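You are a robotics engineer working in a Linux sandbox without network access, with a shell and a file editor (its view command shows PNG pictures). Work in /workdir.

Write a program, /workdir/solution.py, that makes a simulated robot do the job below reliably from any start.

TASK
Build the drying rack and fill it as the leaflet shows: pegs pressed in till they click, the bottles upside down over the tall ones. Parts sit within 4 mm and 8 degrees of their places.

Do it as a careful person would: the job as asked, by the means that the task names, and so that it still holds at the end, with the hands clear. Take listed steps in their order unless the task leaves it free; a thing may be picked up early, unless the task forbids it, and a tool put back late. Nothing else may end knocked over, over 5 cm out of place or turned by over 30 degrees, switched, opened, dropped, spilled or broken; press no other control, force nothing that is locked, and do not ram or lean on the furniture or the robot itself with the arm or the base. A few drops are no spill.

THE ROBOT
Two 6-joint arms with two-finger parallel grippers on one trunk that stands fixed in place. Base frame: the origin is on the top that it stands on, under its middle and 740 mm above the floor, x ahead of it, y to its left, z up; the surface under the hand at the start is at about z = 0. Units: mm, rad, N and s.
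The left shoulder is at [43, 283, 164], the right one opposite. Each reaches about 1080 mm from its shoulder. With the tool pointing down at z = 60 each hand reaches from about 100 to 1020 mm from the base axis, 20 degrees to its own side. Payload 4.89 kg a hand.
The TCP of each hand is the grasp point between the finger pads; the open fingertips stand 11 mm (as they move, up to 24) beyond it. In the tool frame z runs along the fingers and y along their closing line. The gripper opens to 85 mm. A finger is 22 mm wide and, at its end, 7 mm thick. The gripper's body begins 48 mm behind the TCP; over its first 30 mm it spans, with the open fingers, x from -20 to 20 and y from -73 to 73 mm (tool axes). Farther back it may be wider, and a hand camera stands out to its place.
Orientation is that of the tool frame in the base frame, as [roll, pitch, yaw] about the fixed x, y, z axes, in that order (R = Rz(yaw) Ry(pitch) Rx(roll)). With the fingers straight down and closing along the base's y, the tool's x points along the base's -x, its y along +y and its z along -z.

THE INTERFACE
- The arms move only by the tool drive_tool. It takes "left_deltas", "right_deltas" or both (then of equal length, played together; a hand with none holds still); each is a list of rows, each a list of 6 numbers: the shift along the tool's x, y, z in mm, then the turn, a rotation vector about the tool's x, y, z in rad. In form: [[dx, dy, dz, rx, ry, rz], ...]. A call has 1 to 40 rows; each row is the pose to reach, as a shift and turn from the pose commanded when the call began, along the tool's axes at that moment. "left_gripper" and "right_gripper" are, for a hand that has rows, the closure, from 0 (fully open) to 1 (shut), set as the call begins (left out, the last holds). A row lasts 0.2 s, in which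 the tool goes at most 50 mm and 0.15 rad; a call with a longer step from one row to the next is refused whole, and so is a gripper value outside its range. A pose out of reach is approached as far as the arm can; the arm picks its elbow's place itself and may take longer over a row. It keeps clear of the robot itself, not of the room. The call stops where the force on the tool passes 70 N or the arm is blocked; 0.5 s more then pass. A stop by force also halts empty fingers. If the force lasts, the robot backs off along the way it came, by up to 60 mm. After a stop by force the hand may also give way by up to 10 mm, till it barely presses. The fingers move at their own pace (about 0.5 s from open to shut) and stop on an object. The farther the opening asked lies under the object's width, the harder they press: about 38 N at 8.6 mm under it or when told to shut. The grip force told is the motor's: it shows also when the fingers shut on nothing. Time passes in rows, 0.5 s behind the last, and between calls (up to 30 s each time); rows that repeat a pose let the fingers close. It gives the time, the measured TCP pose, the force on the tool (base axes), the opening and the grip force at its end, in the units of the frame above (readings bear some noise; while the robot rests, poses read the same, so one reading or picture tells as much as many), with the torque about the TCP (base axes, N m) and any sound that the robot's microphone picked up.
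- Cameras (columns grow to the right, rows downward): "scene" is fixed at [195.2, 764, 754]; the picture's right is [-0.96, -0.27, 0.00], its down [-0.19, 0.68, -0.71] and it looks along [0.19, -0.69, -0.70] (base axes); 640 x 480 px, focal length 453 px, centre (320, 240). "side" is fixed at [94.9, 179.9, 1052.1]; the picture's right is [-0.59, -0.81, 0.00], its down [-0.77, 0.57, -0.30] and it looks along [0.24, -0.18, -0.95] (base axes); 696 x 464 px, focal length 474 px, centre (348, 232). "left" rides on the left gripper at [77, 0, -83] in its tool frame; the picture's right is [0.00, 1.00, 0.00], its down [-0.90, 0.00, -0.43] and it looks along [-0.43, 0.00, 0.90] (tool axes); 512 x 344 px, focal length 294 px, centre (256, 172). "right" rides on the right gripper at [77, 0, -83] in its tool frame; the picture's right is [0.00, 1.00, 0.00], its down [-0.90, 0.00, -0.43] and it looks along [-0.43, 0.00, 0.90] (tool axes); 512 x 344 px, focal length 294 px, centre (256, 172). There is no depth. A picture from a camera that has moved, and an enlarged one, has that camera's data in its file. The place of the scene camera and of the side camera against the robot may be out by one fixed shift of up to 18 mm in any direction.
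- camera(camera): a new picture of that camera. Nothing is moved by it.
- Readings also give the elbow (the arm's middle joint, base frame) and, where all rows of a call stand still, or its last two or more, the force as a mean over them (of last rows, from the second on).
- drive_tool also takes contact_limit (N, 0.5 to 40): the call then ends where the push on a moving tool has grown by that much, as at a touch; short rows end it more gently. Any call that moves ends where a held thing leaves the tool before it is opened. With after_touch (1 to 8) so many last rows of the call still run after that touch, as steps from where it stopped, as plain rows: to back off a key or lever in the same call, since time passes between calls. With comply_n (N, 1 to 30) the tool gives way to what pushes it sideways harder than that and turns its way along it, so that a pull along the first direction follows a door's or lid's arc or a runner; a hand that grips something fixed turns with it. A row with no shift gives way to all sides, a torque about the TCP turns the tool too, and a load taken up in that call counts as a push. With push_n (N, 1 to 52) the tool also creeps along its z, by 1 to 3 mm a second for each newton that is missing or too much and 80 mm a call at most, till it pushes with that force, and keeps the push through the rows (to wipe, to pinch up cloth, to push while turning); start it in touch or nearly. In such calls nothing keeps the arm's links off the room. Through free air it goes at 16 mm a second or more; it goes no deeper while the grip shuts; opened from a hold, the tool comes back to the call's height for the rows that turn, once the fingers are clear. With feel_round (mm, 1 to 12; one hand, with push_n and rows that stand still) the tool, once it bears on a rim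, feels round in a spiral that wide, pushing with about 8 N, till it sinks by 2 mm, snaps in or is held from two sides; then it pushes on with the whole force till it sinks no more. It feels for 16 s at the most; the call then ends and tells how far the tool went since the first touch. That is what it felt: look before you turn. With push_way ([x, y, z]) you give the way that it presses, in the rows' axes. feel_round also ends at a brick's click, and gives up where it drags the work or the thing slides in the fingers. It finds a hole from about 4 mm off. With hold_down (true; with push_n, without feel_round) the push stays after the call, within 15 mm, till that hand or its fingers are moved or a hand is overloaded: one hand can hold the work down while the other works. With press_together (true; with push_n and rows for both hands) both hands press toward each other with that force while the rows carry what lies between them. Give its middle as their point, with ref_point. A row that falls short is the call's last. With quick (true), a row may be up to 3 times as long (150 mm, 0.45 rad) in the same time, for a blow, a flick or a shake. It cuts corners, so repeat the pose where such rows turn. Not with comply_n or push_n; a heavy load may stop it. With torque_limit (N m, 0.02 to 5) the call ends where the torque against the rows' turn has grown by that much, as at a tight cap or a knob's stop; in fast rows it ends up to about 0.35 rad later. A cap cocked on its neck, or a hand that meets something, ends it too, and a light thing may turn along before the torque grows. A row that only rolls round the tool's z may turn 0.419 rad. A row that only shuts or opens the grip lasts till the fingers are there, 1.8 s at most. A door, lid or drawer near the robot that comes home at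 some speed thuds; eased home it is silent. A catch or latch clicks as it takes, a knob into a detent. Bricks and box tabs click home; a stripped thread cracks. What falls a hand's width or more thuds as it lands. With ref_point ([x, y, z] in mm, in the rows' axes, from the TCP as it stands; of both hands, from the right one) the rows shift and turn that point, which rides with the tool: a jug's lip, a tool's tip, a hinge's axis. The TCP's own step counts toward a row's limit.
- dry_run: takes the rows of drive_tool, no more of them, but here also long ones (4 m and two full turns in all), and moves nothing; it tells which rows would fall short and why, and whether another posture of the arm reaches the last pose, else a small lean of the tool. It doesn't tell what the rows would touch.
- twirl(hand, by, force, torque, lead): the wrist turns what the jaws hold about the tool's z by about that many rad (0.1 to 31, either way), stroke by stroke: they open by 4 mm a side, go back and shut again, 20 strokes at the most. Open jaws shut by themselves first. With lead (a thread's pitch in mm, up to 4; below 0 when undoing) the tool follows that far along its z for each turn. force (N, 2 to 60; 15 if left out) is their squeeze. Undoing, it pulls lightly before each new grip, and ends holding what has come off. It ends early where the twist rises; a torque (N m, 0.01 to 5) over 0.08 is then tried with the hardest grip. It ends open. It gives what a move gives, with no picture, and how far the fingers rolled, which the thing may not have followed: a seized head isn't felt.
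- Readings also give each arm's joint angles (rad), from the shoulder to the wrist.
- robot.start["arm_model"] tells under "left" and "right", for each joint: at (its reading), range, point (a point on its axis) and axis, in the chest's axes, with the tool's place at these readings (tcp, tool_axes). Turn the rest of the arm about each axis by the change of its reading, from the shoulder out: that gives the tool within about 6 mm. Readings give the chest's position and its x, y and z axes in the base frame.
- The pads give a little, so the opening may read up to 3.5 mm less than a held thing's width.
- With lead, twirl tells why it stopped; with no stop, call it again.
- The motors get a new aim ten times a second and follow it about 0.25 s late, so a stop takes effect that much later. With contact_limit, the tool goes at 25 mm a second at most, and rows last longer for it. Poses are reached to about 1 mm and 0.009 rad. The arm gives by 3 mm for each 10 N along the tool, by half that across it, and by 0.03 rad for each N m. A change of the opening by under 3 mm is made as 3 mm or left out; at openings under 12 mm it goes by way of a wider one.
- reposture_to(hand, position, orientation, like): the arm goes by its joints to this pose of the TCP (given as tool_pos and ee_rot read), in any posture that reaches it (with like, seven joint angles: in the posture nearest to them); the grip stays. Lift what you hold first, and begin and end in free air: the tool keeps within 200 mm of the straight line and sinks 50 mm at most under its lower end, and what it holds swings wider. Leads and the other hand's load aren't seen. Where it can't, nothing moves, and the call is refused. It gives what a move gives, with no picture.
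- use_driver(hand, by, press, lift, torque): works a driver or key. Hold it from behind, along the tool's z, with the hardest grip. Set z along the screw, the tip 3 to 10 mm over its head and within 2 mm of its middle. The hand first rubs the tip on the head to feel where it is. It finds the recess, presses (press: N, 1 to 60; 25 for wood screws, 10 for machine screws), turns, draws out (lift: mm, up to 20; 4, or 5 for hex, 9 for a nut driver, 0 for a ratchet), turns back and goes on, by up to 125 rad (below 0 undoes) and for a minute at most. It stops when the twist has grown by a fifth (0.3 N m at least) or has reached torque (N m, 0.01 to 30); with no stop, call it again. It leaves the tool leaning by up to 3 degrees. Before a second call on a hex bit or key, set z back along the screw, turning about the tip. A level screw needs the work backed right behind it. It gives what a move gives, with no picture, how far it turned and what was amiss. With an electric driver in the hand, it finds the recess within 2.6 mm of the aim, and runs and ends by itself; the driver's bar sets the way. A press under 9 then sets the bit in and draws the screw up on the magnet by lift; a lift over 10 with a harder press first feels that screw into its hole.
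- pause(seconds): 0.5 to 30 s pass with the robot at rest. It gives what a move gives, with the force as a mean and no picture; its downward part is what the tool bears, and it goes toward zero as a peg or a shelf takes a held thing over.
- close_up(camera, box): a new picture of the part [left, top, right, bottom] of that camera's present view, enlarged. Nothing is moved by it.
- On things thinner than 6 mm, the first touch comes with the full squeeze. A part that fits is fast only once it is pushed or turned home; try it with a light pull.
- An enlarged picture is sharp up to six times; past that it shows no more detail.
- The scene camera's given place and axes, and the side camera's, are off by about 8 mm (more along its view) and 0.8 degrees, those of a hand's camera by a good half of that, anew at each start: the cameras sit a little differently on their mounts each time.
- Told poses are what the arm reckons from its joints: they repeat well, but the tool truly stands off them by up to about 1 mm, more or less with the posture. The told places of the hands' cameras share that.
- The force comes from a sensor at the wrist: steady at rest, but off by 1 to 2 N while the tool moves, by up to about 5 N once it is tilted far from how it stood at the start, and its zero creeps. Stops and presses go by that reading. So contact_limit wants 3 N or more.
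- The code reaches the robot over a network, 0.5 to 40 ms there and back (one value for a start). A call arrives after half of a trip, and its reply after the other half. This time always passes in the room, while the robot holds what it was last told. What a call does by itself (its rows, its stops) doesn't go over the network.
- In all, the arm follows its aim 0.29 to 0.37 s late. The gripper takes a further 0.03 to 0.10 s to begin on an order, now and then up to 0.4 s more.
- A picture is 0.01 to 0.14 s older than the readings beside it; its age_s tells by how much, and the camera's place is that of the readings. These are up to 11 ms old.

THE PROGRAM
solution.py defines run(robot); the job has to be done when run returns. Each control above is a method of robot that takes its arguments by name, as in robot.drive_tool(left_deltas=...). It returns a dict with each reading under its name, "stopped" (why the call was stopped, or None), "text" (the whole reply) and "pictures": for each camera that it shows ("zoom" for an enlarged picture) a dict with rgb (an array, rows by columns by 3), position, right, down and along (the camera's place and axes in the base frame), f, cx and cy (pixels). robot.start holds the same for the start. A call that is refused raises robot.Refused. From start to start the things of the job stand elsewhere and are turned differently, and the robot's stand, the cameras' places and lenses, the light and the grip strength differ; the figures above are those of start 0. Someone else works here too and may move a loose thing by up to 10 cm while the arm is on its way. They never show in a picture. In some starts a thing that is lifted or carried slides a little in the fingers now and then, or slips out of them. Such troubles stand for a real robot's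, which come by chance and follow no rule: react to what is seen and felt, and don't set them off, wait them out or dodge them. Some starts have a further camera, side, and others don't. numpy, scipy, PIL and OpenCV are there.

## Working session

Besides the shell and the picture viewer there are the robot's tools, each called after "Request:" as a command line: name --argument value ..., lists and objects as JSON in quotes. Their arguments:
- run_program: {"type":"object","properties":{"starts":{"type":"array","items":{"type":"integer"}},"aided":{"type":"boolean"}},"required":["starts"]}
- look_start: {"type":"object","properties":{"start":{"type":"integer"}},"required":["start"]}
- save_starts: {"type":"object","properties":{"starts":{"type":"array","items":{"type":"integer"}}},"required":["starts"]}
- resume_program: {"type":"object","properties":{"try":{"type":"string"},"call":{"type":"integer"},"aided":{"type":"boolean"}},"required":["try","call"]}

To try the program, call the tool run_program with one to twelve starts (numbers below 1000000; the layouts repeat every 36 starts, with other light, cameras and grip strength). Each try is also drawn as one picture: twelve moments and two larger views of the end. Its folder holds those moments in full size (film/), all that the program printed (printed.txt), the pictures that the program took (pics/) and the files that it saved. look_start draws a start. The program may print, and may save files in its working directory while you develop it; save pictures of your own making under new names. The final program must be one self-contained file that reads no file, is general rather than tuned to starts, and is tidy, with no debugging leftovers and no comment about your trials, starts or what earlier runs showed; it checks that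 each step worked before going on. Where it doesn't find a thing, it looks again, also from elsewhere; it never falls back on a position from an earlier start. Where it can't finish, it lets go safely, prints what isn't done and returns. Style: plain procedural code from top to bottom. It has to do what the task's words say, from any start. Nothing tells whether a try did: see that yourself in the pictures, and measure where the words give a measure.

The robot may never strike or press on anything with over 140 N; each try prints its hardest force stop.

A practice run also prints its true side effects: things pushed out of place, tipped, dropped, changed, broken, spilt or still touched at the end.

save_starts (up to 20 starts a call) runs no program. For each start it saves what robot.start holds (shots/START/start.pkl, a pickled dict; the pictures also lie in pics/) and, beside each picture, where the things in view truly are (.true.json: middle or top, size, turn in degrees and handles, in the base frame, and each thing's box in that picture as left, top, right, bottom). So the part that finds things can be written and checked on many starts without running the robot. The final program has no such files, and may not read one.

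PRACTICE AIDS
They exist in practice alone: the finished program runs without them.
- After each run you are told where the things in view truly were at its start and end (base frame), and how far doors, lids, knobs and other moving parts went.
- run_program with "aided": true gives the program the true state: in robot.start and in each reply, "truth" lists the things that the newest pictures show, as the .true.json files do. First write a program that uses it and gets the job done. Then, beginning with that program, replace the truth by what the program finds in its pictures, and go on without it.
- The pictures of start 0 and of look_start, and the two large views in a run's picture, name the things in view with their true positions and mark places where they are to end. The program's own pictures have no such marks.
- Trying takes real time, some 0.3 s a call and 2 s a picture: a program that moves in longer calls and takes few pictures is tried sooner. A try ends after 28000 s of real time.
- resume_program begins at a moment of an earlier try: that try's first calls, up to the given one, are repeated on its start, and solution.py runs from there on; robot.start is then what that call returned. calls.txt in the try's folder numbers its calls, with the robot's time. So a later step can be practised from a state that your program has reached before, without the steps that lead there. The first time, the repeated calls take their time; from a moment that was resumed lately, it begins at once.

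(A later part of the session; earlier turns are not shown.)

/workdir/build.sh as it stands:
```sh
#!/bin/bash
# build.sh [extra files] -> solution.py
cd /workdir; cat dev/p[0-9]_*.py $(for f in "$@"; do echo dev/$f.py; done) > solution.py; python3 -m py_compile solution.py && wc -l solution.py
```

```bash
cd /workdir && cat dev/p6_handling.py
```

```text
# ---------------------------------------------------------------- looking round

def look_at(hand, thing):
    if thing["kind"] == "deck":
        return wide_view(hand)
    return near_view(hand, corners(part_solids(thing)[0]))


def unlike(views):
    """A dislike for camera poses that are turned like those of these views."""
    def dislike(lenses):
        turns = [np.linalg.norm(steps(view["mount"], lenses)[1], axis=1) for view in views]
        return 8 * np.maximum(1.6 - np.min(turns, 0), 0) if views else 0
    return dislike


def look_round():
    """Scan one part of the table after another, beginning where a part was last lost."""
    spots, lost, job["lost"] = SEARCH_SPOTS, job["lost"], None
    if lost is not None:
        spots = [lost[:2]] + sorted(spots, key=lambda spot: np.linalg.norm(spot - lost[:2]))
    for tilt, (x, y) in itertools.product((0, 35, 55), spots):
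        for hand in HANDS if y > 0 else HANDS[::-1]:
            if look_from(hand, (x, y, 0), 430, tilt):
                scan(wide_view(hand))
                yield
                break


def survey(least, kinds):
    """Look round till the place of every part of these kinds is known."""
    needed = collections.Counter(kind for kind, _ in STEPS if kind in kinds)
    for count, _ in zip(range(1, 2 * len(SEARCH_SPOTS)), look_round()):
        things = job["things"] + [load for load in job["load"].values() if load]
        if count >= least and not needed - collections.Counter(thing["kind"] for thing in things):
            break


def look_closely(hand, thing):
    """Look at a loose part from the side, and make sure which way round it is."""
    axis = thing["pose"][:3, 2]
    if look_from(hand, place_of(thing), 230, 35, lambda lenses: 6 * np.abs(lenses[:, :3, 2] @ axis)):
        scan(wide_view(hand))
    if thing["kind"] == "holder" and look_from(hand, place_of(thing), 230, 45,
                                               lambda lenses: -12 * np.abs(lenses[:, :3, 2] @ axis)):
        scan(wide_view(hand))
    if thing["views"]:
        thing.update(right_way_round(thing, thing["views"]))


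def find_workplace():
    """Find the tray with both cameras, and from it the board, the furniture and the leaflet."""
    job["fixtures"] = [box(np.eye(4), spans) for spans in UNEXPLORED]
    views, trays = [], []
    for hand in HANDS:
        spots = [(330, -mirror(hand)[1] * y) for y in (150, 0, -150, 350, -350)]
        while spots:
            if look_from(hand, np.r_[spots.pop(0), 0], 500, 0):
                view = wide_view(hand)
                tray = find_tray(view)
                if tray is not None:
                    balance_colours(view, tray)
                    views.append(view)
                    trays.append(tray)
                    break
    if not trays:
        raise Trouble("the tray was not found")
    tray = fit(trays[0], views, (10, 6, 4), (30, 30, 4, 0.001))
    tray["pose"][2, 3] = 0
    set_fixtures(tray)
    job["things"] = [tray]
    leaflet = find_leaflet(views, tray)
    if leaflet is None:
        job["fixtures"].append(box(tray["pose"], ((205, 410), (-330, 330), (0, 285))))
    else:
        job["things"].append(leaflet)
    for view in views:
        scan(view)


def calibrate(hand):
    """Learn how a camera sits on its mount from views of the deck from all round."""
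    deck, views, before = known("deck")[0], [], job["correction"][hand]
    for distance, tilt in ((250, 0), (250, 30), (250, 30), (380, 0), (250, 30), (300, 15), (280, 30)):
        if look_from(hand, place_of(deck), distance, tilt, unlike(views)):
            views.append(wide_view(hand))
        if len(views) > 3:
            doubt = (30, 30, 10, 0.05) if "views" in deck else (30, 30, 0.25, 0.001)
            found = fit(deck, views, (12, 10, 8, 5, 3, 2, 1.2, 1.2), doubt, calibrating=True)
            views = [view for view in views if fit(found, [view], (1.2,))["match"] > 0.65]
            if len(views) > 3:
                deck.update(found)
                job["calibrated"].add(hand)
                return
            job["correction"][hand] = before
    if "views" in deck:
        forget(deck)
    raise Trouble(f"the {hand} camera could not be calibrated")


def measure_tray(hand):
    tray = known("tray")[0]
    for distance in (300, 350, 400):
        if look_from(hand, place_of(tray), distance, 0):
            found = fit(tray, [wide_view(hand)], (12, 8, 5, 3, 2, 1.2), (30, 30, 0.1, 0.001))
            if is_clear(found):
                tray.update(found)
                set_fixtures(tray)
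                return


# ---------------------------------------------------------------- handling

def carried_over(pose, old, new):
    """A pose that goes along with a part from its old pose to its new one, but not with a spin of a round part."""
    ends = [thing["pose"] for thing in (old, new)]
    if new["kind"] != "deck":
        ends[1] = frame(ends[1][:3, 3], ends[1][:3, 2], ends[0][:3, 0])
    return ends[1] @ np.linalg.inv(ends[0]) @ pose


def agrees(one, other, mm, degrees):
    """Whether two poses of a part are that near to each other."""
    shift, rotation = steps(one["pose"], other["pose"])
    apart = angle(one["pose"][:3, 2], other["pose"][:3, 2])
    return np.linalg.norm(shift) < mm and (np.degrees(np.linalg.norm(rotation)) if one["kind"] == "deck" else apart) < degrees


def is_gripped(hand, kind, grip):
    if kind == "seal":
        return job["now"][hand + "_grip_force"] > 1.0
    return -4.5 < gap(hand) - width_in(kind, grip) < 3


def close_on(hand, pose, kind, grip):
    """Shut the fingers if they have reached their pose; tells whether they hold the part."""
    if np.linalg.norm((tool(hand) - pose)[:3, 3]) > 3:
        return False
    set_gap(hand, max(width_in(kind, grip) - SQUEEZE[kind], 0))
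    return is_gripped(hand, kind, grip)


def in_grip(hand, thing):
    """The pose of a part in the frame of the tool, where the pads have brought it into the middle between them."""
    grip = np.linalg.inv(tool(hand)) @ thing["pose"]
    if thing["kind"] == "deck":
        return grip
    return frame(grip[:3, 3] * (1, 0, 1), grip[:3, 2] * ((0, 1, 0) if abs(grip[1, 2]) > 0.7 else (1, 0, 1)))


def note_grip(hand, thing):
    job["load"][hand] = {"kind": thing["kind"], "grip": in_grip(hand, thing)}


def lose(thing, why):
    """Give up what is known of the place of a part."""
    forget(thing)
    job["lost"] = place_of(thing)
    raise Trouble(f"the {thing['kind']} {why}")


def check_hold(hand):
    part = held(hand)
    if not is_gripped(hand, part["kind"], job["load"][hand]["grip"]):
        job["load"][hand] = None
        lose(part, f"has slipped out of the {hand} hand")


def find_in_hand(hand, views):
    """The part that a hand holds, wherever it may have slid between the pads; or None."""
    expected, pivot = held(hand), tool(hand) @ turn(0 * Z, 12 * Z)
    best = fit(expected, views, (6, 4, 3, 2, 1.2, 1.2), (10, 10, 10, 0.2))
    for swing, slide in itertools.product((0, -0.3, 0.3, -0.6, 0.6), (0, 10, 20)):
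        if best["match"] > 0.65:
            break
        pose = shifted(pivot @ turn(swing * Y) @ np.linalg.inv(pivot) @ expected["pose"], -slide * Z)
        found = fit(dict(expected, pose=pose), views, (8, 6, 4, 3, 2, 1.2, 1.2), (10, 10, 10, 0.2))
        best = found if found["match"] > best["match"] + 0.03 else best
    return best if best["match"] > 0.45 else None


def check_grip(hand, closely=False):
    """Make sure that a part has not slid in the fingers. If in doubt, the other hand looks at it from the side."""
    check_hold(hand)
    expected, watcher = held(hand), OTHER[hand]
    if expected["kind"] == "seal":
        return
    views = [look_at(hand, expected)]
    found = fit(expected, views, (4, 2, 1.2, 1.2), (2, 2, 2, 0.05))
    if expected["kind"] != "deck":
        mm, degrees = (1.3, 1.5) if expected["kind"] in TIGHT else (2, 3)
        if not closely and found["match"] > 0.55 and agrees(expected, found, mm, degrees):
            return
        across = tool(hand)[:3, 1]
        if look_from(watcher, place_of(expected), 220, 65, lambda lenses: -8 * np.abs(lenses[:, :3, 2] @ across)):
            views.append(near_view(watcher, corners(part_solids(expected)[0]), 30))
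    found = find_in_hand(hand, views)
    if found is None:
        lay_aside(hand)
        raise Trouble(f"it is not clear how the {expected['kind']} lies in the {hand} hand")
    note_grip(hand, found)
    if not agrees(expected, held(hand), 2.5, 3):
        raise Trouble(f"the {expected['kind']} has slid in the {hand} hand")


def in_the_way(kind, target):
    """The loose parts of a kind that lie where one of them is to go."""
    solids, balls = part_solids({"kind": kind, "pose": target}), part_balls({"kind": kind})
    return [part for part in loose(kind) if (distances(apply(part["pose"], balls[:, :3]), solids) < balls[:, 3]).any()]


def choose(kind, target):
    """A loose part of a kind, and the way to take it; the table is searched if there is none."""
    for _ in itertools.chain([None], look_round()):
        parts, last_resort = in_the_way(kind, target) or loose(kind), None
        for thing in sorted(parts, key=lambda thing: np.linalg.norm(place_of(thing) - target[:3, 3])):
            way = plan(thing, target, job["missed"])
            if way is not None and way["use"] != "lay aside":
                return thing, way
            last_resort = last_resort or way and (thing, way)
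        if last_resort:
            return last_resort
        for thing in parts:
            forget(thing)
            job["lost"] = place_of(thing)
    raise Impasse(f"no {kind} was found that can be taken")


def choose_with_care(kind, seat):
    """The same, after the hand that is to take the part has had a close look at it."""
    thing, way = choose(kind, place_for(kind, seat))
    for _ in range(4):
        seen, hand = thing, way["hand"]
        if hand not in job["calibrated"]:
            calibrate(hand)
            measure_tray(hand)
        look_closely(hand, thing)
        if not any(part is seen for part in loose()):
            lose(seen, "is no longer where it was")
        thing, way = choose(kind, place_for(kind, seat))
        if thing is seen and way["hand"] == hand:
            break
    return thing, way


def take(kind, seat):
    """Pick up a part of a kind."""
    thing, way = choose_with_care(kind, seat)
    hand, pose, planned = way["hand"], way["pose"], dict(thing)
    views, before = [view for view in thing["views"] if view["hand"] == hand][-2:], {id(part) for part in loose()}
    travel(hand, way["joints"][-1], way["opening"], way["parked"])
    scan(wide_view(hand))
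    new = [solid for part in loose() if id(part) not in before for solid in part_solids(part)]
    if leeway(hand, way["joints"], way["opening"], new)[:, 0].min() < 0:
        raise Trouble(f"something is in the way to the {kind}")
    for is_near in (False, True):
        path = lead_in(pose, LEAD_IN[kind])
        halfway = np.argmax(np.linalg.norm((path - pose)[:, :3, 3], axis=1) > 45)
        if is_near:
            creep(hand, path[:halfway - 1:-1])
        views.append(look_at(hand, thing))
        if fit(thing, views[-1:], (4, 2, 1.5), (4, 4, 3, 0.1))["match"] < 0.5:
            lose(thing, "is no longer where it was")
        thing.update(fit(thing, views, (3, 2, 1.2, 1.2)), views=views[-2:])
        pose = carried_over(way["pose"], planned, thing)
    if "peg" in kind:
        thing.update(right_way_round(thing, views))
    if not agrees(planned, thing, 4, 8):
        raise Trouble(f"the {kind} lies otherwise than it seemed")
    path = lead_in(pose, LEAD_IN[kind])
    align(hand, path[halfway])
    creep(hand, path[halfway - 1::-1])
    if not close_on(hand, pose, kind, way["grip"]):
        job["missed"].append((hand, pose))
        set_gap(hand, way["opening"])
        lose(thing, "was missed by the fingers")
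    forget(thing)
    note_grip(hand, thing)
    move(hand, lead_in(tool(hand), LEAD_IN[kind])[1:])
    check_hold(hand)


def hand_over(giver, meeting):
    """Pass a part to the other hand."""
    taker, kind = OTHER[giver], job["load"][giver]["kind"]
    travel(giver, meeting["giver"], None, aside(giver, meeting["giver"], gap(giver)))
    travel(taker, meeting["taker"], meeting["opening"])
    check_hold(giver)
    expected = held(giver)
    found = find_in_hand(giver, [look_at(giver, expected), look_at(taker, expected)])
    if found is None or not agrees(expected, found, 4, 5):
        check_grip(giver, closely=True)
        raise Trouble(f"the {kind} was not clearly seen in the {giver} hand")
    found["pose"] = frame(place_of(found), (tool(giver) @ in_grip(giver, found))[:3, 2])
    pose = carried_over(tool(giver) @ meeting["relative"], expected, found)
    align(taker, shifted(pose, -55 * pose[:3, 2]))
    creep(taker, [pose])
    check_hold(giver)
    if not close_on(taker, pose, kind, meeting["grip"]):
        set_gap(taker, meeting["opening"])
        move(taker, [shifted(pose, -70 * pose[:3, 2])])
        raise Trouble(f"the {taker} hand has missed the {kind}")
    note_grip(taker, found)
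    job["load"][giver] = None
    set_gap(giver, meeting["opening"])
    move(giver, [shifted(tool(giver), -70 * tool(giver)[:3, 2])])
    check_hold(taker)


def let_go(hand, opening):
    """Open the fingers and draw them away."""
    kind, job["load"][hand] = job["load"][hand]["kind"], None
    set_gap(hand, opening)
    path = lead_in(tool(hand), LEAD_IN[kind])
    creep(hand, path[1:-3], 15)
    move(hand, path[-3:])


def lay_aside(hand):
    """Put a part down on a free spot, from where it can be taken afresh."""
    part = held(hand)
    way = way_to_lay_aside(hand, part["kind"], job["load"][hand]["grip"])
    if way is None:
        raise Trouble(f"there is no room to put the {part['kind']} down")
    travel(hand, way["joints"][-1], None, way["parked"])
    creep(hand, list(lead_in(way["pose"], 40)[::-1]) + [shifted(way["pose"], -3 * Z)], 4)
    check_hold(hand)
    job["lost"] = place_of(held(hand))
    let_go(hand, way["opening"])


# ---------------------------------------------------------------- putting parts in

def place_for(kind, seat):
    """The pose of a part in the finished rack."""
    if kind == "deck":
        return shifted(known("tray")[0]["pose"], DECK_LEVEL * Z)
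    return known("deck")[0]["pose"] @ frame((*seat, LENGTH[kind] / 2 + 3 * (kind == "brush")))


def is_placed(kind, seat):
    return any(thing.get("seat") == seat for thing in known(kind))


def refit_deck(view):
    """The deck has a little play in the tray, and takes the parts on it along."""
    deck = known("deck")[0]
    found = fit(deck, [view], (5, 3, 2, 1.2), (3, 3, 0.1, 0.001))
    if found["match"] > 0.5 and found["in sight"] > 0.15:
        deck.update(found)
        for part in job["things"]:
            if "seat" in part and part is not deck:
                part["pose"] = place_for(part["kind"], part["seat"])


def is_seated(kind, seat, view):
    """Whether a part shows upright in its place."""
    if kind != "deck":
        refit_deck(view)
    part = {"kind": kind, "pose": place_for(kind, seat)}
    found = fit(part, [view], (4, 2, 1.2, 1.2), (4, 4, 0.3, 0.005))
    return found["match"] > 0.5 and found["in sight"] > 0.25 and agrees(part, found, 3, 3)


def press(hand, force, over=None, **options):
    """Push the tool straight down with a force. The arm gives way sideways under it, unless it is kept over a point."""
    pose = tool(hand)
    offset = np.zeros(3) if over is None else (over - pose[:3, 3]) * (1, 1, 0)
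    rows = [shifted(pose, min(row / 3, 1) * offset) for row in range(1, 7)]
    drive(hand, rows, push_n=force, push_way=(-pose[2, :3]).tolist(), **options)


def press_home(hand, over):
    """Press ever harder till there is a click or the fingers have slid down to the deck, and then ease off."""
    for force in (17, 24, 31, 38, 45, 52):
        if not job["clicked"] and finger_room(tool(hand)[None], gap(hand), part_solids(known("deck")[0]))[0] > 1:
            press(hand, force, over)
    for force in (14, 3):
        press(hand, force, over)


def press_on_top(hand, peg):
    """Right a peg that stands loose in its socket, and press it home with the tips of the shut fingers."""
    half = LENGTH[peg["kind"]] / 2
    view = look_at(hand, peg)
    found = fit(dict(peg, pose=shifted(peg["pose"], DETENT * Z)), [view], (6, 4, 3, 2, 1.2), (4, 4, 0.5, 0.2))
    top, home = apply(found["pose"], [half * Z])[0], place_of(peg) + half * Z
    for heading in sorted(ROUND, key=lambda heading: -heading @ tool(hand)[:3, 0]):
        path = lead_in(frame(top + fingertip(0) * Z, -Z, heading), 25)
        way = reaches(hand, path, 0.0, room_solids())
        if way is not None:
            set_gap(hand, 0)
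            travel(hand, way[0][-1], None, way[1])
            align(hand, path[-4])
            if not creep(hand, [shifted(path[0], -(DETENT + 3) * Z)]):
                press(hand, 5)
                press(hand, 5, home)
                press_home(hand, home)
            return move(hand, lead_in(tool(hand), 25)[-4:])


def lower(hand, pose):
    """Lower a part into its place, which the tool has reached at this pose; tells whether it has gone in."""
    kind = job["load"][hand]["kind"]

    def is_in():
        check_hold(hand)
        return tool(hand)[2, 3] - pose[2, 3] < SEATED[kind]

    job["clicked"] = False
    creep(hand, [shifted(pose, -4 * Z)])
    over = tool(hand)[:3, 3]
    if "peg" in kind:
        press(hand, 10, over)
    if kind in TIGHT and not is_in():
        press(hand, 10, feel_round=4)
        press(hand, 3)
        over = tool(hand)[:3, 3]
    if not is_in():
        return False
    if "peg" in kind:
        press_home(hand, over)
    return True


def put(hand, seat, way):
    """Bring the part that a hand holds to its place, let it go, and make sure that it sits there."""
    kind = job["load"][hand]["kind"]
    travel(hand, way["joints"][-1], None, way["parked"])
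    check_grip(hand, closely="balked" in job["load"][hand])
    if kind != "deck":
        refit_deck(wide_view(hand))
    part = {"kind": kind, "pose": place_for(kind, seat), "seat": seat}
    pose = carried_over(way["pose"], {"pose": way["pose"] @ job["load"][hand]["grip"]}, part)
    pose = shifted(pose, RELEASE[kind] * Z)
    path = lead_in(pose, LEAD_IN[kind])
    move(hand, path[:-5:-1])
    align(hand, path[-4])
    if not lower(hand, pose):
        job["load"][hand]["balked"] = True
        move(hand, lead_in(tool(hand), LEAD_IN[kind])[-4:])
        lose(part, "does not go into its place")
    let_go(hand, way["opening"])
    if "peg" in kind:
        for _ in range(2):
            if not job["clicked"]:
                press_on_top(hand, part)
        is_done = job["clicked"]
    else:
        is_done = (is_seated(kind, seat, wide_view(hand))
                   or look_from(hand, place_of(part), 260, 30) and is_seated(kind, seat, wide_view(hand)))
    if not is_done:
        lose(part, "does not sit as it should")
    job["things"].append(dict(part, pose=place_for(kind, seat)))


# ---------------------------------------------------------------- the job

def withdraw():
    """After a trouble, bring the hands up and take note of a part that has slipped out."""
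    for hand in HANDS:
        if job["load"][hand] is not None:
            check_hold(hand)
    for hand in HANDS:
        if tool(hand)[2, 3] < 110:
            creep(hand, lead_in(tool(hand), 40)[1:], 15)


def advance(kind, seat):
    """Do the next thing that brings a part of a kind nearer to its seat."""
    if job["lost"] is not None:
        survey(1, [kind])
    hand = next((hand for hand in HANDS if job["load"][hand] is not None), None)
    if hand is None:
        return take(kind, seat)
    load, target = job["load"][hand], place_for(kind, seat)
    if load["kind"] != kind or in_the_way(kind, target) or width_in(kind, load["grip"]) != WIDTH[kind]:
        return lay_aside(hand)
    if angle(load["grip"][:3, 2], -Z) < 60:
        way = next(ways_to_put(hand, kind, load["grip"], target), None)
        if way is not None:
            return put(hand, seat, way)
    meeting = None if kind in RINGS + ("deck",) else way_to_hand_over(hand, kind, load["grip"], target)
    return lay_aside(hand) if meeting is None else hand_over(hand, meeting)


def attempt(step, *arguments):
    """Try a step; tells whether it went without trouble."""
    try:
        if job["troubled"]:
            withdraw()
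        job["troubled"] = False
        step(*arguments)
    except (Trouble, job["robot"].Refused) as trouble:
        print(f"Trouble: {trouble}.")
        job["troubled"] = True
    return not job["troubled"]


def persist(step, *arguments):
    if not any(attempt(step, *arguments) for _ in range(4)):
        raise Impasse("a step has failed again and again")


def install(kind, seat):
    job["missed"], tries = [], 0
    while not is_placed(kind, seat):
        tries += 1
        if tries > 24:
            raise Impasse(f"the {kind} could not be put in")
        attempt(advance, kind, seat)


def inspect():
    """Look at the rack from several sides. A part that shows in its place in none of the views counts as lost."""
    doubtful, views = [part for part in job["things"] if "seat" in part and part["kind"] not in TIGHT[:3]], []
    for hand in HANDS * 3:
        if doubtful and look_from(hand, place_of(known("deck")[0]) + 30 * Z, 300, 30, unlike(views)):
            views.append(wide_view(hand))
            doubtful = [part for part in doubtful if not is_seated(part["kind"], part["seat"], views[-1])]
    for part in doubtful:
        forget(part)
        job["lost"] = place_of(part)


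def clear_hands():
    """Put down what is still held, and park the arms."""
    for hand in HANDS:
        if job["load"][hand] is not None:
            lay_aside(hand)
    for hand in HANDS:
        travel(hand, PARKED[0])


def build():
    persist(find_workplace)
    install(*STEPS[0])
    for hand in HANDS:
        persist(calibrate, hand)
    persist(survey, 8, SEATS)
    for _ in range(3):
        for kind, seat in STEPS:
            install(kind, seat)
        persist(inspect)
        if all(is_placed(kind, seat) for kind, seat in STEPS):
            break


def run(robot):
    job.clear()
    job.update(robot=robot, now=robot.start, things=[], fixtures=[], lost=None, missed=[], clicked=False,
               troubled=False, calibrated=set(), load=dict.fromkeys(HANDS), random=np.random.default_rng(0),
               correction=dict.fromkeys(HANDS, np.eye(4)), balance=dict.fromkeys(HANDS, np.ones(3)),
               focal={hand: robot.start["pictures"][hand]["f"] for hand in HANDS})
    try:
        build()
    except Impasse as impasse:
        print(f"Stopping: {impasse}.")
    if not any(attempt(clear_hands) for _ in range(4)):
        print("Not done: the hands are not clear.")
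    undone = [kind for kind, seat in STEPS if not is_placed(kind, seat)]
    print(f"Not in place: {', '.join(undone)}." if undone else "The rack is built and filled.")
```

```bash
cd /workdir && cat dev/dbg.py dev/e7.py dev/e8.py; cat lg.sh; ls; nproc
```

```text
# ======== debug
import pickle, time, os
np.set_printoptions(suppress=True, precision=2, linewidth=200)
VIEWS = []
_make_view = make_view
def make_view(hand, shot, rgb):
    v = _make_view(hand, shot, rgb); v['id'] = len(VIEWS)
    VIEWS.append(dict(hand=hand, rgb=cv2.imencode('.jpg', rgb[..., ::-1], [1, 97])[1], mount=v['mount'], f=v['f'], centre=v['centre'], now={k: x for k, x in job['now'].items() if k not in ('pictures', 'text', 'truth')},
        correction=dict(job['correction']), balance=dict(job['balance']), things=[{k: x for k, x in t.items() if k != 'views'} for t in job['things']], load={h: l and dict(l) for h, l in job['load'].items()}, truth=job.get('truth'), call=job['robot'].n))
    return v
class Spy:
    def __init__(s, r, n=0): s.r = r; s.n = n; s.start = r.start; s.Refused = r.Refused; s.loud = False
    def __getattr__(s, name):
        def call(**k):
            out = getattr(s.r, name)(**k); s.n += 1
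            if 'truth' in out: job['truth'] = out['truth']
            if name == 'drive_tool' and (s.loud or out['stopped'] or 'push_n' in k or len([l for l in out['text'].split('\n') if not l.startswith(('left_', 'right_', 'chest', 'time', 'left joints allow', 'right joints allow'))])):
                h = 'left' if 'left_deltas' in k else 'right'
                extra = [l for l in out['text'].split('\n') if not l.startswith(('left_', 'right_', 'chest', 'time', 'left joints allow', 'right joints allow'))]
                log(f"   #{s.n} {h} { {a: round(b, 2) for a, b in k.items() if 'deltas' not in a and 'way' not in a} } pos {np.array(out[h+'_tool_pos'])} F {np.array(out[h+'_contact_force'])} gap {out[h+'_finger_gap']} grip {out[h+'_grip_force']} | {' / '.join(extra).replace('the force on the tool changed by as much as was asked; the commanded pose now lies on the row\'s line, as far along as the tool got', 'touch')[:300]}")
            return out
        return call
def dump():
    pickle.dump(VIEWS, open('views.pkl', 'wb'))
def checkpoint(name):
    st = {k: v for k, v in job.items() if k not in ('robot', 'now')}
    st['things'] = [dict(t, views=[]) if 'views' in t else t for t in st['things']]
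    pickle.dump((job['robot'].n, st), open(f'cp_{name}.pkl', 'wb')); log('checkpoint', name, 'call', job['robot'].n, 'time', job['now']['time'])
def init(robot):
    job.clear()
    job.update(robot=Spy(robot), now=robot.start, lost=None, troubled=False, missed=[], clicked=False, things=[], fixtures=[], calibrated=set(), random=np.random.default_rng(0), load=dict.fromkeys(HANDS),
               correction=dict.fromkeys(HANDS, np.eye(4)), balance=dict.fromkeys(HANDS, np.ones(3)), focal={h: robot.start['pictures'][h]['f'] if h in robot.start.get('pictures',{}) else 293.9 for h in HANDS})
def restore(robot, path):
    n, st = pickle.load(open(path, 'rb')); job.clear(); job.update(missed=[], clicked=False, troubled=False); job.update(st, robot=Spy(robot, n), now=robot.start, lost=None)
def pp(T): return f"{T[:3,3]} z{T[:3,2].round(3)} yaw {np.degrees(np.arctan2(T[1,0],T[0,0])):.2f}"
def corr(h): return np.hstack(steps(np.eye(4), job['correction'][h])) * [1, 1, 1, 57, 57, 57]
def restore_view(robot, path, i):
    v = pickle.load(open(path, 'rb'))[i]; init(robot); job['robot'].n = v['call']
    job.update(correction=v['correction'], balance=v['balance'], load=v['load'], things=v['things'], calibrated=set(HANDS)); set_fixtures(known('tray')[0])

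LOG = open('log.txt', 'w')
def log(*a): print(*a, file=LOG, flush=True)
def diff(a, b): return f"d{place_of(b) - place_of(a)} {angle(a['pose'][:3,2], b['pose'][:3,2]):.1f}deg"
def wrap(name, before=None, after=None):
    f = globals()[name]
    def g(*a, **k):
        if before: before(*a, **k)
        r = f(*a, **k)
        if after: after(r, *a, **k)
        return r
    globals()[name] = g
import sys
def _fit_after(r, thing, views, *a, **k):
    who = sys._getframe(2).f_code.co_name
    if who in ('take', 'check_grip', 'find_in_hand', 'is_seated', 'refit_deck', 'calibrate', 'measure_tray', 'press_on_top'):
        log(f"   fit {who} {thing['kind']} v{[v.get('id') for v in views]} {place_of(r)} {diff(thing, r)} m{r['match']:.2f} s{r['in sight']:.2f}", corr(views[0]['hand']) if who == 'calibrate' else '')
wrap('fit', after=_fit_after)
wrap('plan', after=lambda w, t, *a: log(f"  plan {t['kind']} {place_of(t)} z{t['pose'][:3,2]} m{t.get('match', 0):.2f}:", w and f"{w['hand']} {w['use']} lean {angle(w['pose'][:3,2], -Z):.0f} pitch {angle(w['grip'][:3,2], -Z):.0f} grip {w['grip'][:3,3]} open {w['opening']}"))
wrap('close_on', after=lambda r, h, pose, kind, grip: log(f"   close {h} {r} err {steps(pose, tool(h))[0]} gap {gap(h)} grip {job['now'][h + '_grip_force']} F {job['now'][h + '_contact_force']}"))
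for _n in ('take', 'put', 'hand_over', 'lay_aside', 'press_on_top', 'calibrate', 'survey', 'inspect', 'clear_hands'):
    wrap(_n, before=lambda *a, _n=_n, **k: log(f"{_n} {[x for x in a if isinstance(x, (str, tuple))]} #{job['robot'].n} t{job['now']['time']:.0f}"))
wrap('let_go', before=lambda h, o: log(f"   let go at {place_of(held(h))} tilt {angle(held(h)['pose'][:3,2], Z):.1f} lean {angle(tool(h)[:3,2], -Z):.0f} F {job['now'][h + '_contact_force']}"))
wrap('scan', after=lambda r, v: log(f"  scan v{v.get('id')} {v['hand']}", {k: len(loose(k)) for k in COLOUR if loose(k)}))
_print = print
def print(*a, **k):
    if 'file' not in k: _print('!!', *a, f"#{job['robot'].n}", file=LOG, flush=True)
    _print(*a, **k)

class Abort(Exception): pass
TROUBLES = [0, 14]
def _count(ok, *a):
    TROUBLES[0] += not ok
    if TROUBLES[0] > TROUBLES[1]: raise Abort('too many troubles')
wrap('attempt', after=_count)
wrap('install', after=lambda r, kind, seat: checkpoint(STEPS.index((kind, seat))) if not os.path.exists(f'cp_{STEPS.index((kind, seat))}.pkl') else None)
wrap('survey', after=lambda r, least, kinds: checkpoint('surveyed') if least > 1 else None)
wrap('is_seated', after=lambda r, kind, seat, v: log('   seated', kind, seat, r))
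wrap('right_way_round', after=lambda r, t, v: log('   upended', t['kind']) if r['pose'][:3, 2] @ t['pose'][:3, 2] < 0 else None)
_run = run
def run(robot):
    try:
        _run(Spy(robot))
    except Abort as a:
        print('aborted', a)
    finally:
        dump(); log('end', job['robot'].n, job['now']['time'])
def run(robot):
    restore(robot, '/workdir/runs/016_start24/cp_4.pkl')
    job['things'] = [t for t in job['things'] if is_on_table(place_of(t))]
    try:
        for i, (kind, seat) in list(enumerate(STEPS))[5:]:
            install(kind, seat); checkpoint(i)
    finally:
        dump()
#!/bin/bash
# lg.sh run from to
grep -v "^look_round" runs/$1*/log.txt | sed 's/  */ /g; s/\[ /[/g; s/ \]/]/g; s/stopped in row [0-9]* ([a-z]* hand): //' | cut -c1-200 | grep -n "" | sed -n "$2,$3p"
__pycache__
build.sh
dev
lg.sh
m.png
m2.png
montage.py
pics
runs
shots
solution.py
start0
truth.py
2
```

```bash
cd /workdir; ./build.sh dbg e7
```

```text
1982 solution.py
```

Request:
run_program --starts '[3,13,4,6]' --aided true

```text
start 3: the program ran to its end; ended at 1366 s after 990 calls; force stops 0; side effects: none; picture: runs/021_start3/film.png
truly, at the start (base frame, mm): white peg deck middle [410.0, 250.0, 24.0], turned -90.0 degrees; small blue bottle middle [446.0, -44.0, 62.0], turned 144.0 degrees; small blue bottle middle [337.0, -414.0, 62.0], turned -76.0 degrees; small blue bottle middle [225.0, -491.0, 21.0], turned -175.0 degrees; black collar middle [289.0, 339.0, 15.0], turned 36.0 degrees; orange seal middle [315.0, -200.0, 17.0], turned -90.0 degrees; black collar middle [215.0, 384.0, 14.0], turned 160.0 degrees; orange seal middle [315.0, -275.0, 17.0], turned -90.0 degrees; teal brush holder middle [248.0, -357.0,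 37.0], turned 140.0 degrees; pink neck brush middle [382.0, -355.0, 70.0], turned -90.0 degrees; tall green peg middle [230.0, -190.0, 51.0], turned -90.0 degrees; tall green peg middle [230.0, -245.0, 51.0], turned -90.0 degrees; tall green peg middle [230.0, -300.0, 51.0], turned -90.0 degrees; short yellow peg middle [167.0, 348.0, 6.0], turned 14.0 degrees; short yellow peg middle [174.0, 281.0, 6.0], turned 71.0 degrees; short yellow peg middle [237.0, 321.0, 12.0], turned -152.0 degrees
truly, at the end (base frame, mm): white peg deck middle [320.0, -20.0, 36.0], turned -89.0 degrees; small blue bottle middle [359.0, 65.0, 79.0], turned 7.0 degrees; small blue bottle middle [360.0, 7.0, 79.0], turned -147.0 degrees; small blue bottle middle [361.0, -51.0, 79.0], turned -135.0 degrees; black collar middle [277.0, 61.0, 32.0], turned 7.0 degrees; orange seal middle [278.0, -46.0, 26.0], turned -63.0 degrees; black collar middle [278.0, 6.0, 32.0], turned 145.0 degrees; orange seal middle [279.0, -101.0, 26.0], turned -62.0 degrees; teal brush holder middle [361.0, -104.0, 54.0], turned 126.0 degrees; pink neck brush middle [360.0, -105.0, 91.0], turned -29.0 degrees; tall green peg middle [359.0, 64.0, 67.0], turned -75.0 degrees; tall green peg middle [360.0, 7.0, 67.0], turned -60.0 degrees; tall green peg middle [361.0, -52.0, 67.0], turned -62.0 degrees; short yellow peg middle [279.0, -48.0, 48.0], turned -164.0 degrees; short yellow peg middle [279.0, -102.0, 48.0], turned -33.0 degrees; short yellow peg middle [278.0, 6.0, 48.0], turned -125.0 degrees
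Trouble: the yellow peg was missed by the fingers.
Trouble: the brush is no longer where it was.
The rack is built and filled.

start 13: the program ran to its end; ended at 1318 s after 977 calls; force stops 0; side effects: none; picture: runs/021_start13/film.png
truly, at the start (base frame, mm): white peg deck middle [410.0, 350.0, 24.0], turned -90.0 degrees; small blue bottle middle [460.0, 22.0, 62.0], turned 88.0 degrees; small blue bottle middle [438.0, -162.0, 62.0], turned 163.0 degrees; small blue bottle middle [575.0, -262.0, 21.0], turned -88.0 degrees; black collar middle [291.0, 343.0, 15.0], turned 75.0 degrees; orange seal middle [315.0, -100.0, 17.0], turned -90.0 degrees; black collar middle [208.0, 222.0, 15.0], turned -96.0 degrees; orange seal middle [315.0, -175.0, 17.0], turned -90.0 degrees; teal brush holder middle [105.0, -284.0, 31.0], turned 141.0 degrees; pink neck brush middle [382.0, -255.0, 70.0], turned -90.0 degrees; tall green peg middle [230.0, -90.0, 51.0], turned -90.0 degrees; tall green peg middle [230.0, -145.0, 51.0], turned -90.0 degrees; tall green peg middle [230.0, -200.0, 51.0], turned -90.0 degrees; short yellow peg middle [253.0, 428.0, 12.0], turned -40.0 degrees; short yellow peg middle [161.0, 371.0, 6.0], turned 57.0 degrees; short yellow peg middle [281.0, 408.0, 12.0], turned 96.0 degrees
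truly, at the end (base frame, mm): white peg deck middle [317.0, 79.0, 36.0], turned -90.0 degrees; small blue bottle middle [356.0, 164.0, 79.0], turned 48.0 degrees; small blue bottle middle [357.0, 104.0, 79.0], turned 2.0 degrees; small blue bottle middle [357.0, 45.0, 79.0], turned -163.0 degrees; black collar middle [275.0, 106.0, 32.0], turned 60.0 degrees; orange seal middle [275.0, 52.0, 26.0], turned -45.0 degrees; black collar middle [275.0, 161.0, 32.0], turned -111.0 degrees; orange seal middle [274.0, -2.0, 26.0], turned -63.0 degrees; teal brush holder middle [357.0, -6.0, 54.0], turned 171.0 degrees; pink neck brush middle [357.0, -7.0, 91.0], turned -45.0 degrees; tall green peg middle [357.0, 163.0, 67.0], turned -75.0 degrees; tall green peg middle [357.0, 105.0, 67.0], turned -76.0 degrees; tall green peg middle [355.0, 46.0, 68.0], turned -77.0 degrees; short yellow peg middle [274.0, -2.0, 48.0], turned -85.0 degrees; short yellow peg middle [274.0, 52.0, 49.0], turned 86.0 degrees; short yellow peg middle [275.0, 159.0, 48.0], turned 109.0 degrees
Trouble: there is no free way for the right arm.
Trouble: row 1 steps farther than a row can; nothing moved.
Trouble: there is no free way for the right arm.
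Trouble: the seal lies otherwise than it seemed.
Trouble: the brush does not go into its place.
Trouble: the brush has slid in the right hand.
Trouble: the brush does not go into its place.
Trouble: the brush has slid in the right hand.
The rack is built and filled.

start 4: the program ran to its end; ended at 1095 s after 827 calls; force stops 0; side effects: none; picture: runs/021_start4/film.png
truly, at the start (base frame, mm): white peg deck middle [428.0, 426.0, 24.0], turned 90.0 degrees; small blue bottle middle [467.0, 61.0, 62.0], turned -142.0 degrees; small blue bottle middle [377.0, -267.0, 62.0], turned -175.0 degrees; small blue bottle middle [455.0, -175.0, 62.0], turned 57.0 degrees; black collar middle [182.0, 451.0, 13.0], turned -102.0 degrees; orange seal middle [315.0, -50.0, 17.0], turned -90.0 degrees; black collar middle [299.0, 365.0, 15.0], turned -100.0 degrees; orange seal middle [315.0, -125.0, 17.0], turned -90.0 degrees; teal brush holder middle [214.0, -237.0, 37.0], turned 89.0 degrees; pink neck brush middle [382.0, -205.0, 70.0], turned -90.0 degrees; tall green peg middle [230.0, -40.0, 51.0], turned -90.0 degrees; tall green peg middle [230.0, -95.0, 51.0], turned -90.0 degrees; tall green peg middle [230.0, -150.0, 51.0], turned -90.0 degrees; short yellow peg middle [304.0, 507.0, 12.0], turned -9.0 degrees; short yellow peg middle [212.0, 398.0, 12.0], turned -72.0 degrees; short yellow peg middle [272.0, 428.0, 12.0], turned 71.0 degrees
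truly, at the end (base frame, mm): white peg deck middle [318.0, 128.0, 36.0], turned -90.0 degrees; small blue bottle middle [467.0, 61.0, 62.0], turned -142.0 degrees; small blue bottle middle [377.0, -267.0, 62.0], turned -175.0 degrees; small blue bottle middle [455.0, -175.0, 62.0], turned 57.0 degrees; black collar middle [181.0, 451.0, 13.0], turned -102.0 degrees; orange seal middle [315.0, -50.0, 17.0], turned -90.0 degrees; black collar middle [275.0, 209.0, 32.0], turned -115.0 degrees; orange seal middle [315.0, -125.0, 17.0], turned -90.0 degrees; teal brush holder middle [358.0, 44.0, 54.0], turned 119.0 degrees; pink neck brush middle [382.0, -205.0, 70.0], turned -90.0 degrees; tall green peg middle [357.0, 213.0, 67.0], turned -90.0 degrees; tall green peg middle [358.0, 155.0, 67.0], turned -75.0 degrees; tall green peg middle [358.0, 97.0, 67.0], turned -75.0 degrees; short yellow peg middle [276.0, 100.0, 48.0], turned 165.0 degrees; short yellow peg middle [275.0, 155.0, 48.0], turned 35.0 degrees; short yellow peg middle [275.0, 210.0, 49.0], turned 42.0 degrees
Trouble: the collar is no longer where it was.
Trouble: the collar is no longer where it was.
Trouble: the right arm fell short of its goal.
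Trouble: the right arm fell short of its goal.
Trouble: the right arm fell short of its goal.
Trouble: the right arm fell short of its goal.
Trouble: the right arm fell short of its goal.
Trouble: the right arm fell short of its goal.
Trouble: the right arm fell short of its goal.
Trouble: the right arm fell short of its goal.
Trouble: the right arm fell short of its goal.
Trouble: the right arm fell short of its goal.
Trouble: the right arm fell short of its goal.
Trouble: the right arm fell short of its goal.
Trouble: the right arm fell short of its goal.
aborted too many troubles

start 6: the program ran to its end; ended at 701 s after 627 calls; force stops 0; side effects: none; picture: runs/021_start6/film.png
truly, at the start (base frame, mm): white peg deck middle [410.0, 300.0, 24.0], turned -90.0 degrees; small blue bottle middle [486.0, 21.0, 62.0], turned 96.0 degrees; small blue bottle middle [385.0, -228.0, 62.0], turned -174.0 degrees; small blue bottle middle [423.0, -437.0, 21.0], turned -171.0 degrees; black collar middle [281.0, 375.0, 15.0], turned -173.0 degrees; orange seal middle [315.0, -150.0, 17.0], turned -90.0 degrees; black collar middle [185.0, 30.0, 13.0], turned 143.0 degrees; orange seal middle [315.0, -225.0, 17.0], turned -90.0 degrees; teal brush holder middle [126.0, -244.0, 31.0], turned -91.0 degrees; pink neck brush middle [382.0, -305.0, 70.0], turned -90.0 degrees; tall green peg middle [230.0, -140.0, 51.0], turned -90.0 degrees; tall green peg middle [230.0, -195.0, 51.0], turned -90.0 degrees; tall green peg middle [230.0, -250.0, 51.0], turned -90.0 degrees; short yellow peg middle [236.0, 320.0, 12.0], turned -60.0 degrees; short yellow peg middle [196.0, 399.0, 12.0], turned 107.0 degrees; short yellow peg middle [228.0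, 367.0, 12.0], turned 61.0 degrees
truly, at the end (base frame, mm): white peg deck middle [336.0, 31.0, 38.0], turned -90.0 degrees; small blue bottle middle [483.0, 20.0, 62.0], turned 97.0 degrees; small blue bottle middle [383.0, -230.0, 62.0], turned -174.0 degrees; small blue bottle middle [423.0, -437.0, 21.0], turned -171.0 degrees; black collar middle [278.0, 373.0, 15.0], turned -173.0 degrees; orange seal middle [312.0, -152.0, 17.0], turned -90.0 degrees; black collar middle [181.0, 29.0, 13.0], turned 142.0 degrees; orange seal middle [313.0, -227.0, 17.0], turned -90.0 degrees; teal brush holder middle [126.0, -244.0, 31.0], turned -91.0 degrees; tall green peg middle [373.0, 115.0, 73.0], turned -75.0 degrees; tall green peg middle [346.0, 30.0, 33.0], turned 0.0 degrees; tall green peg middle [358.0, 21.0, 34.0], turned 1.0 degrees; short yellow peg middle [233.0, 318.0, 12.0], turned -60.0 degrees; short yellow peg middle [193.0, 397.0, 12.0], turned 110.0 degrees; short yellow peg middle [225.0, 365.0, 12.0], turned 60.0 degrees; short yellow peg middle [256.0, 201.0, 12.0], turned 14.0 degrees
Trouble: the green peg does not go into its place.
Trouble: the green peg does not go into its place.
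Trouble: the green peg has slid in the right hand.
Trouble: the green peg does not go into its place.
Trouble: the green peg has slid in the right hand.
Trouble: the green peg does not go into its place.
Trouble: the green peg has slid in the right hand.
Trouble: the green peg does not sit as it should.
Trouble: the green peg does not go into its place.
Trouble: the green peg does not sit as it should.
Trouble: the green peg is no longer where it was.
Trouble: the green peg is no longer where it was.
Trouble: the green peg is no longer where it was.
Trouble: the green peg is no longer where it was.
Trouble: the green peg is no longer where it was.
aborted too many troubles
```

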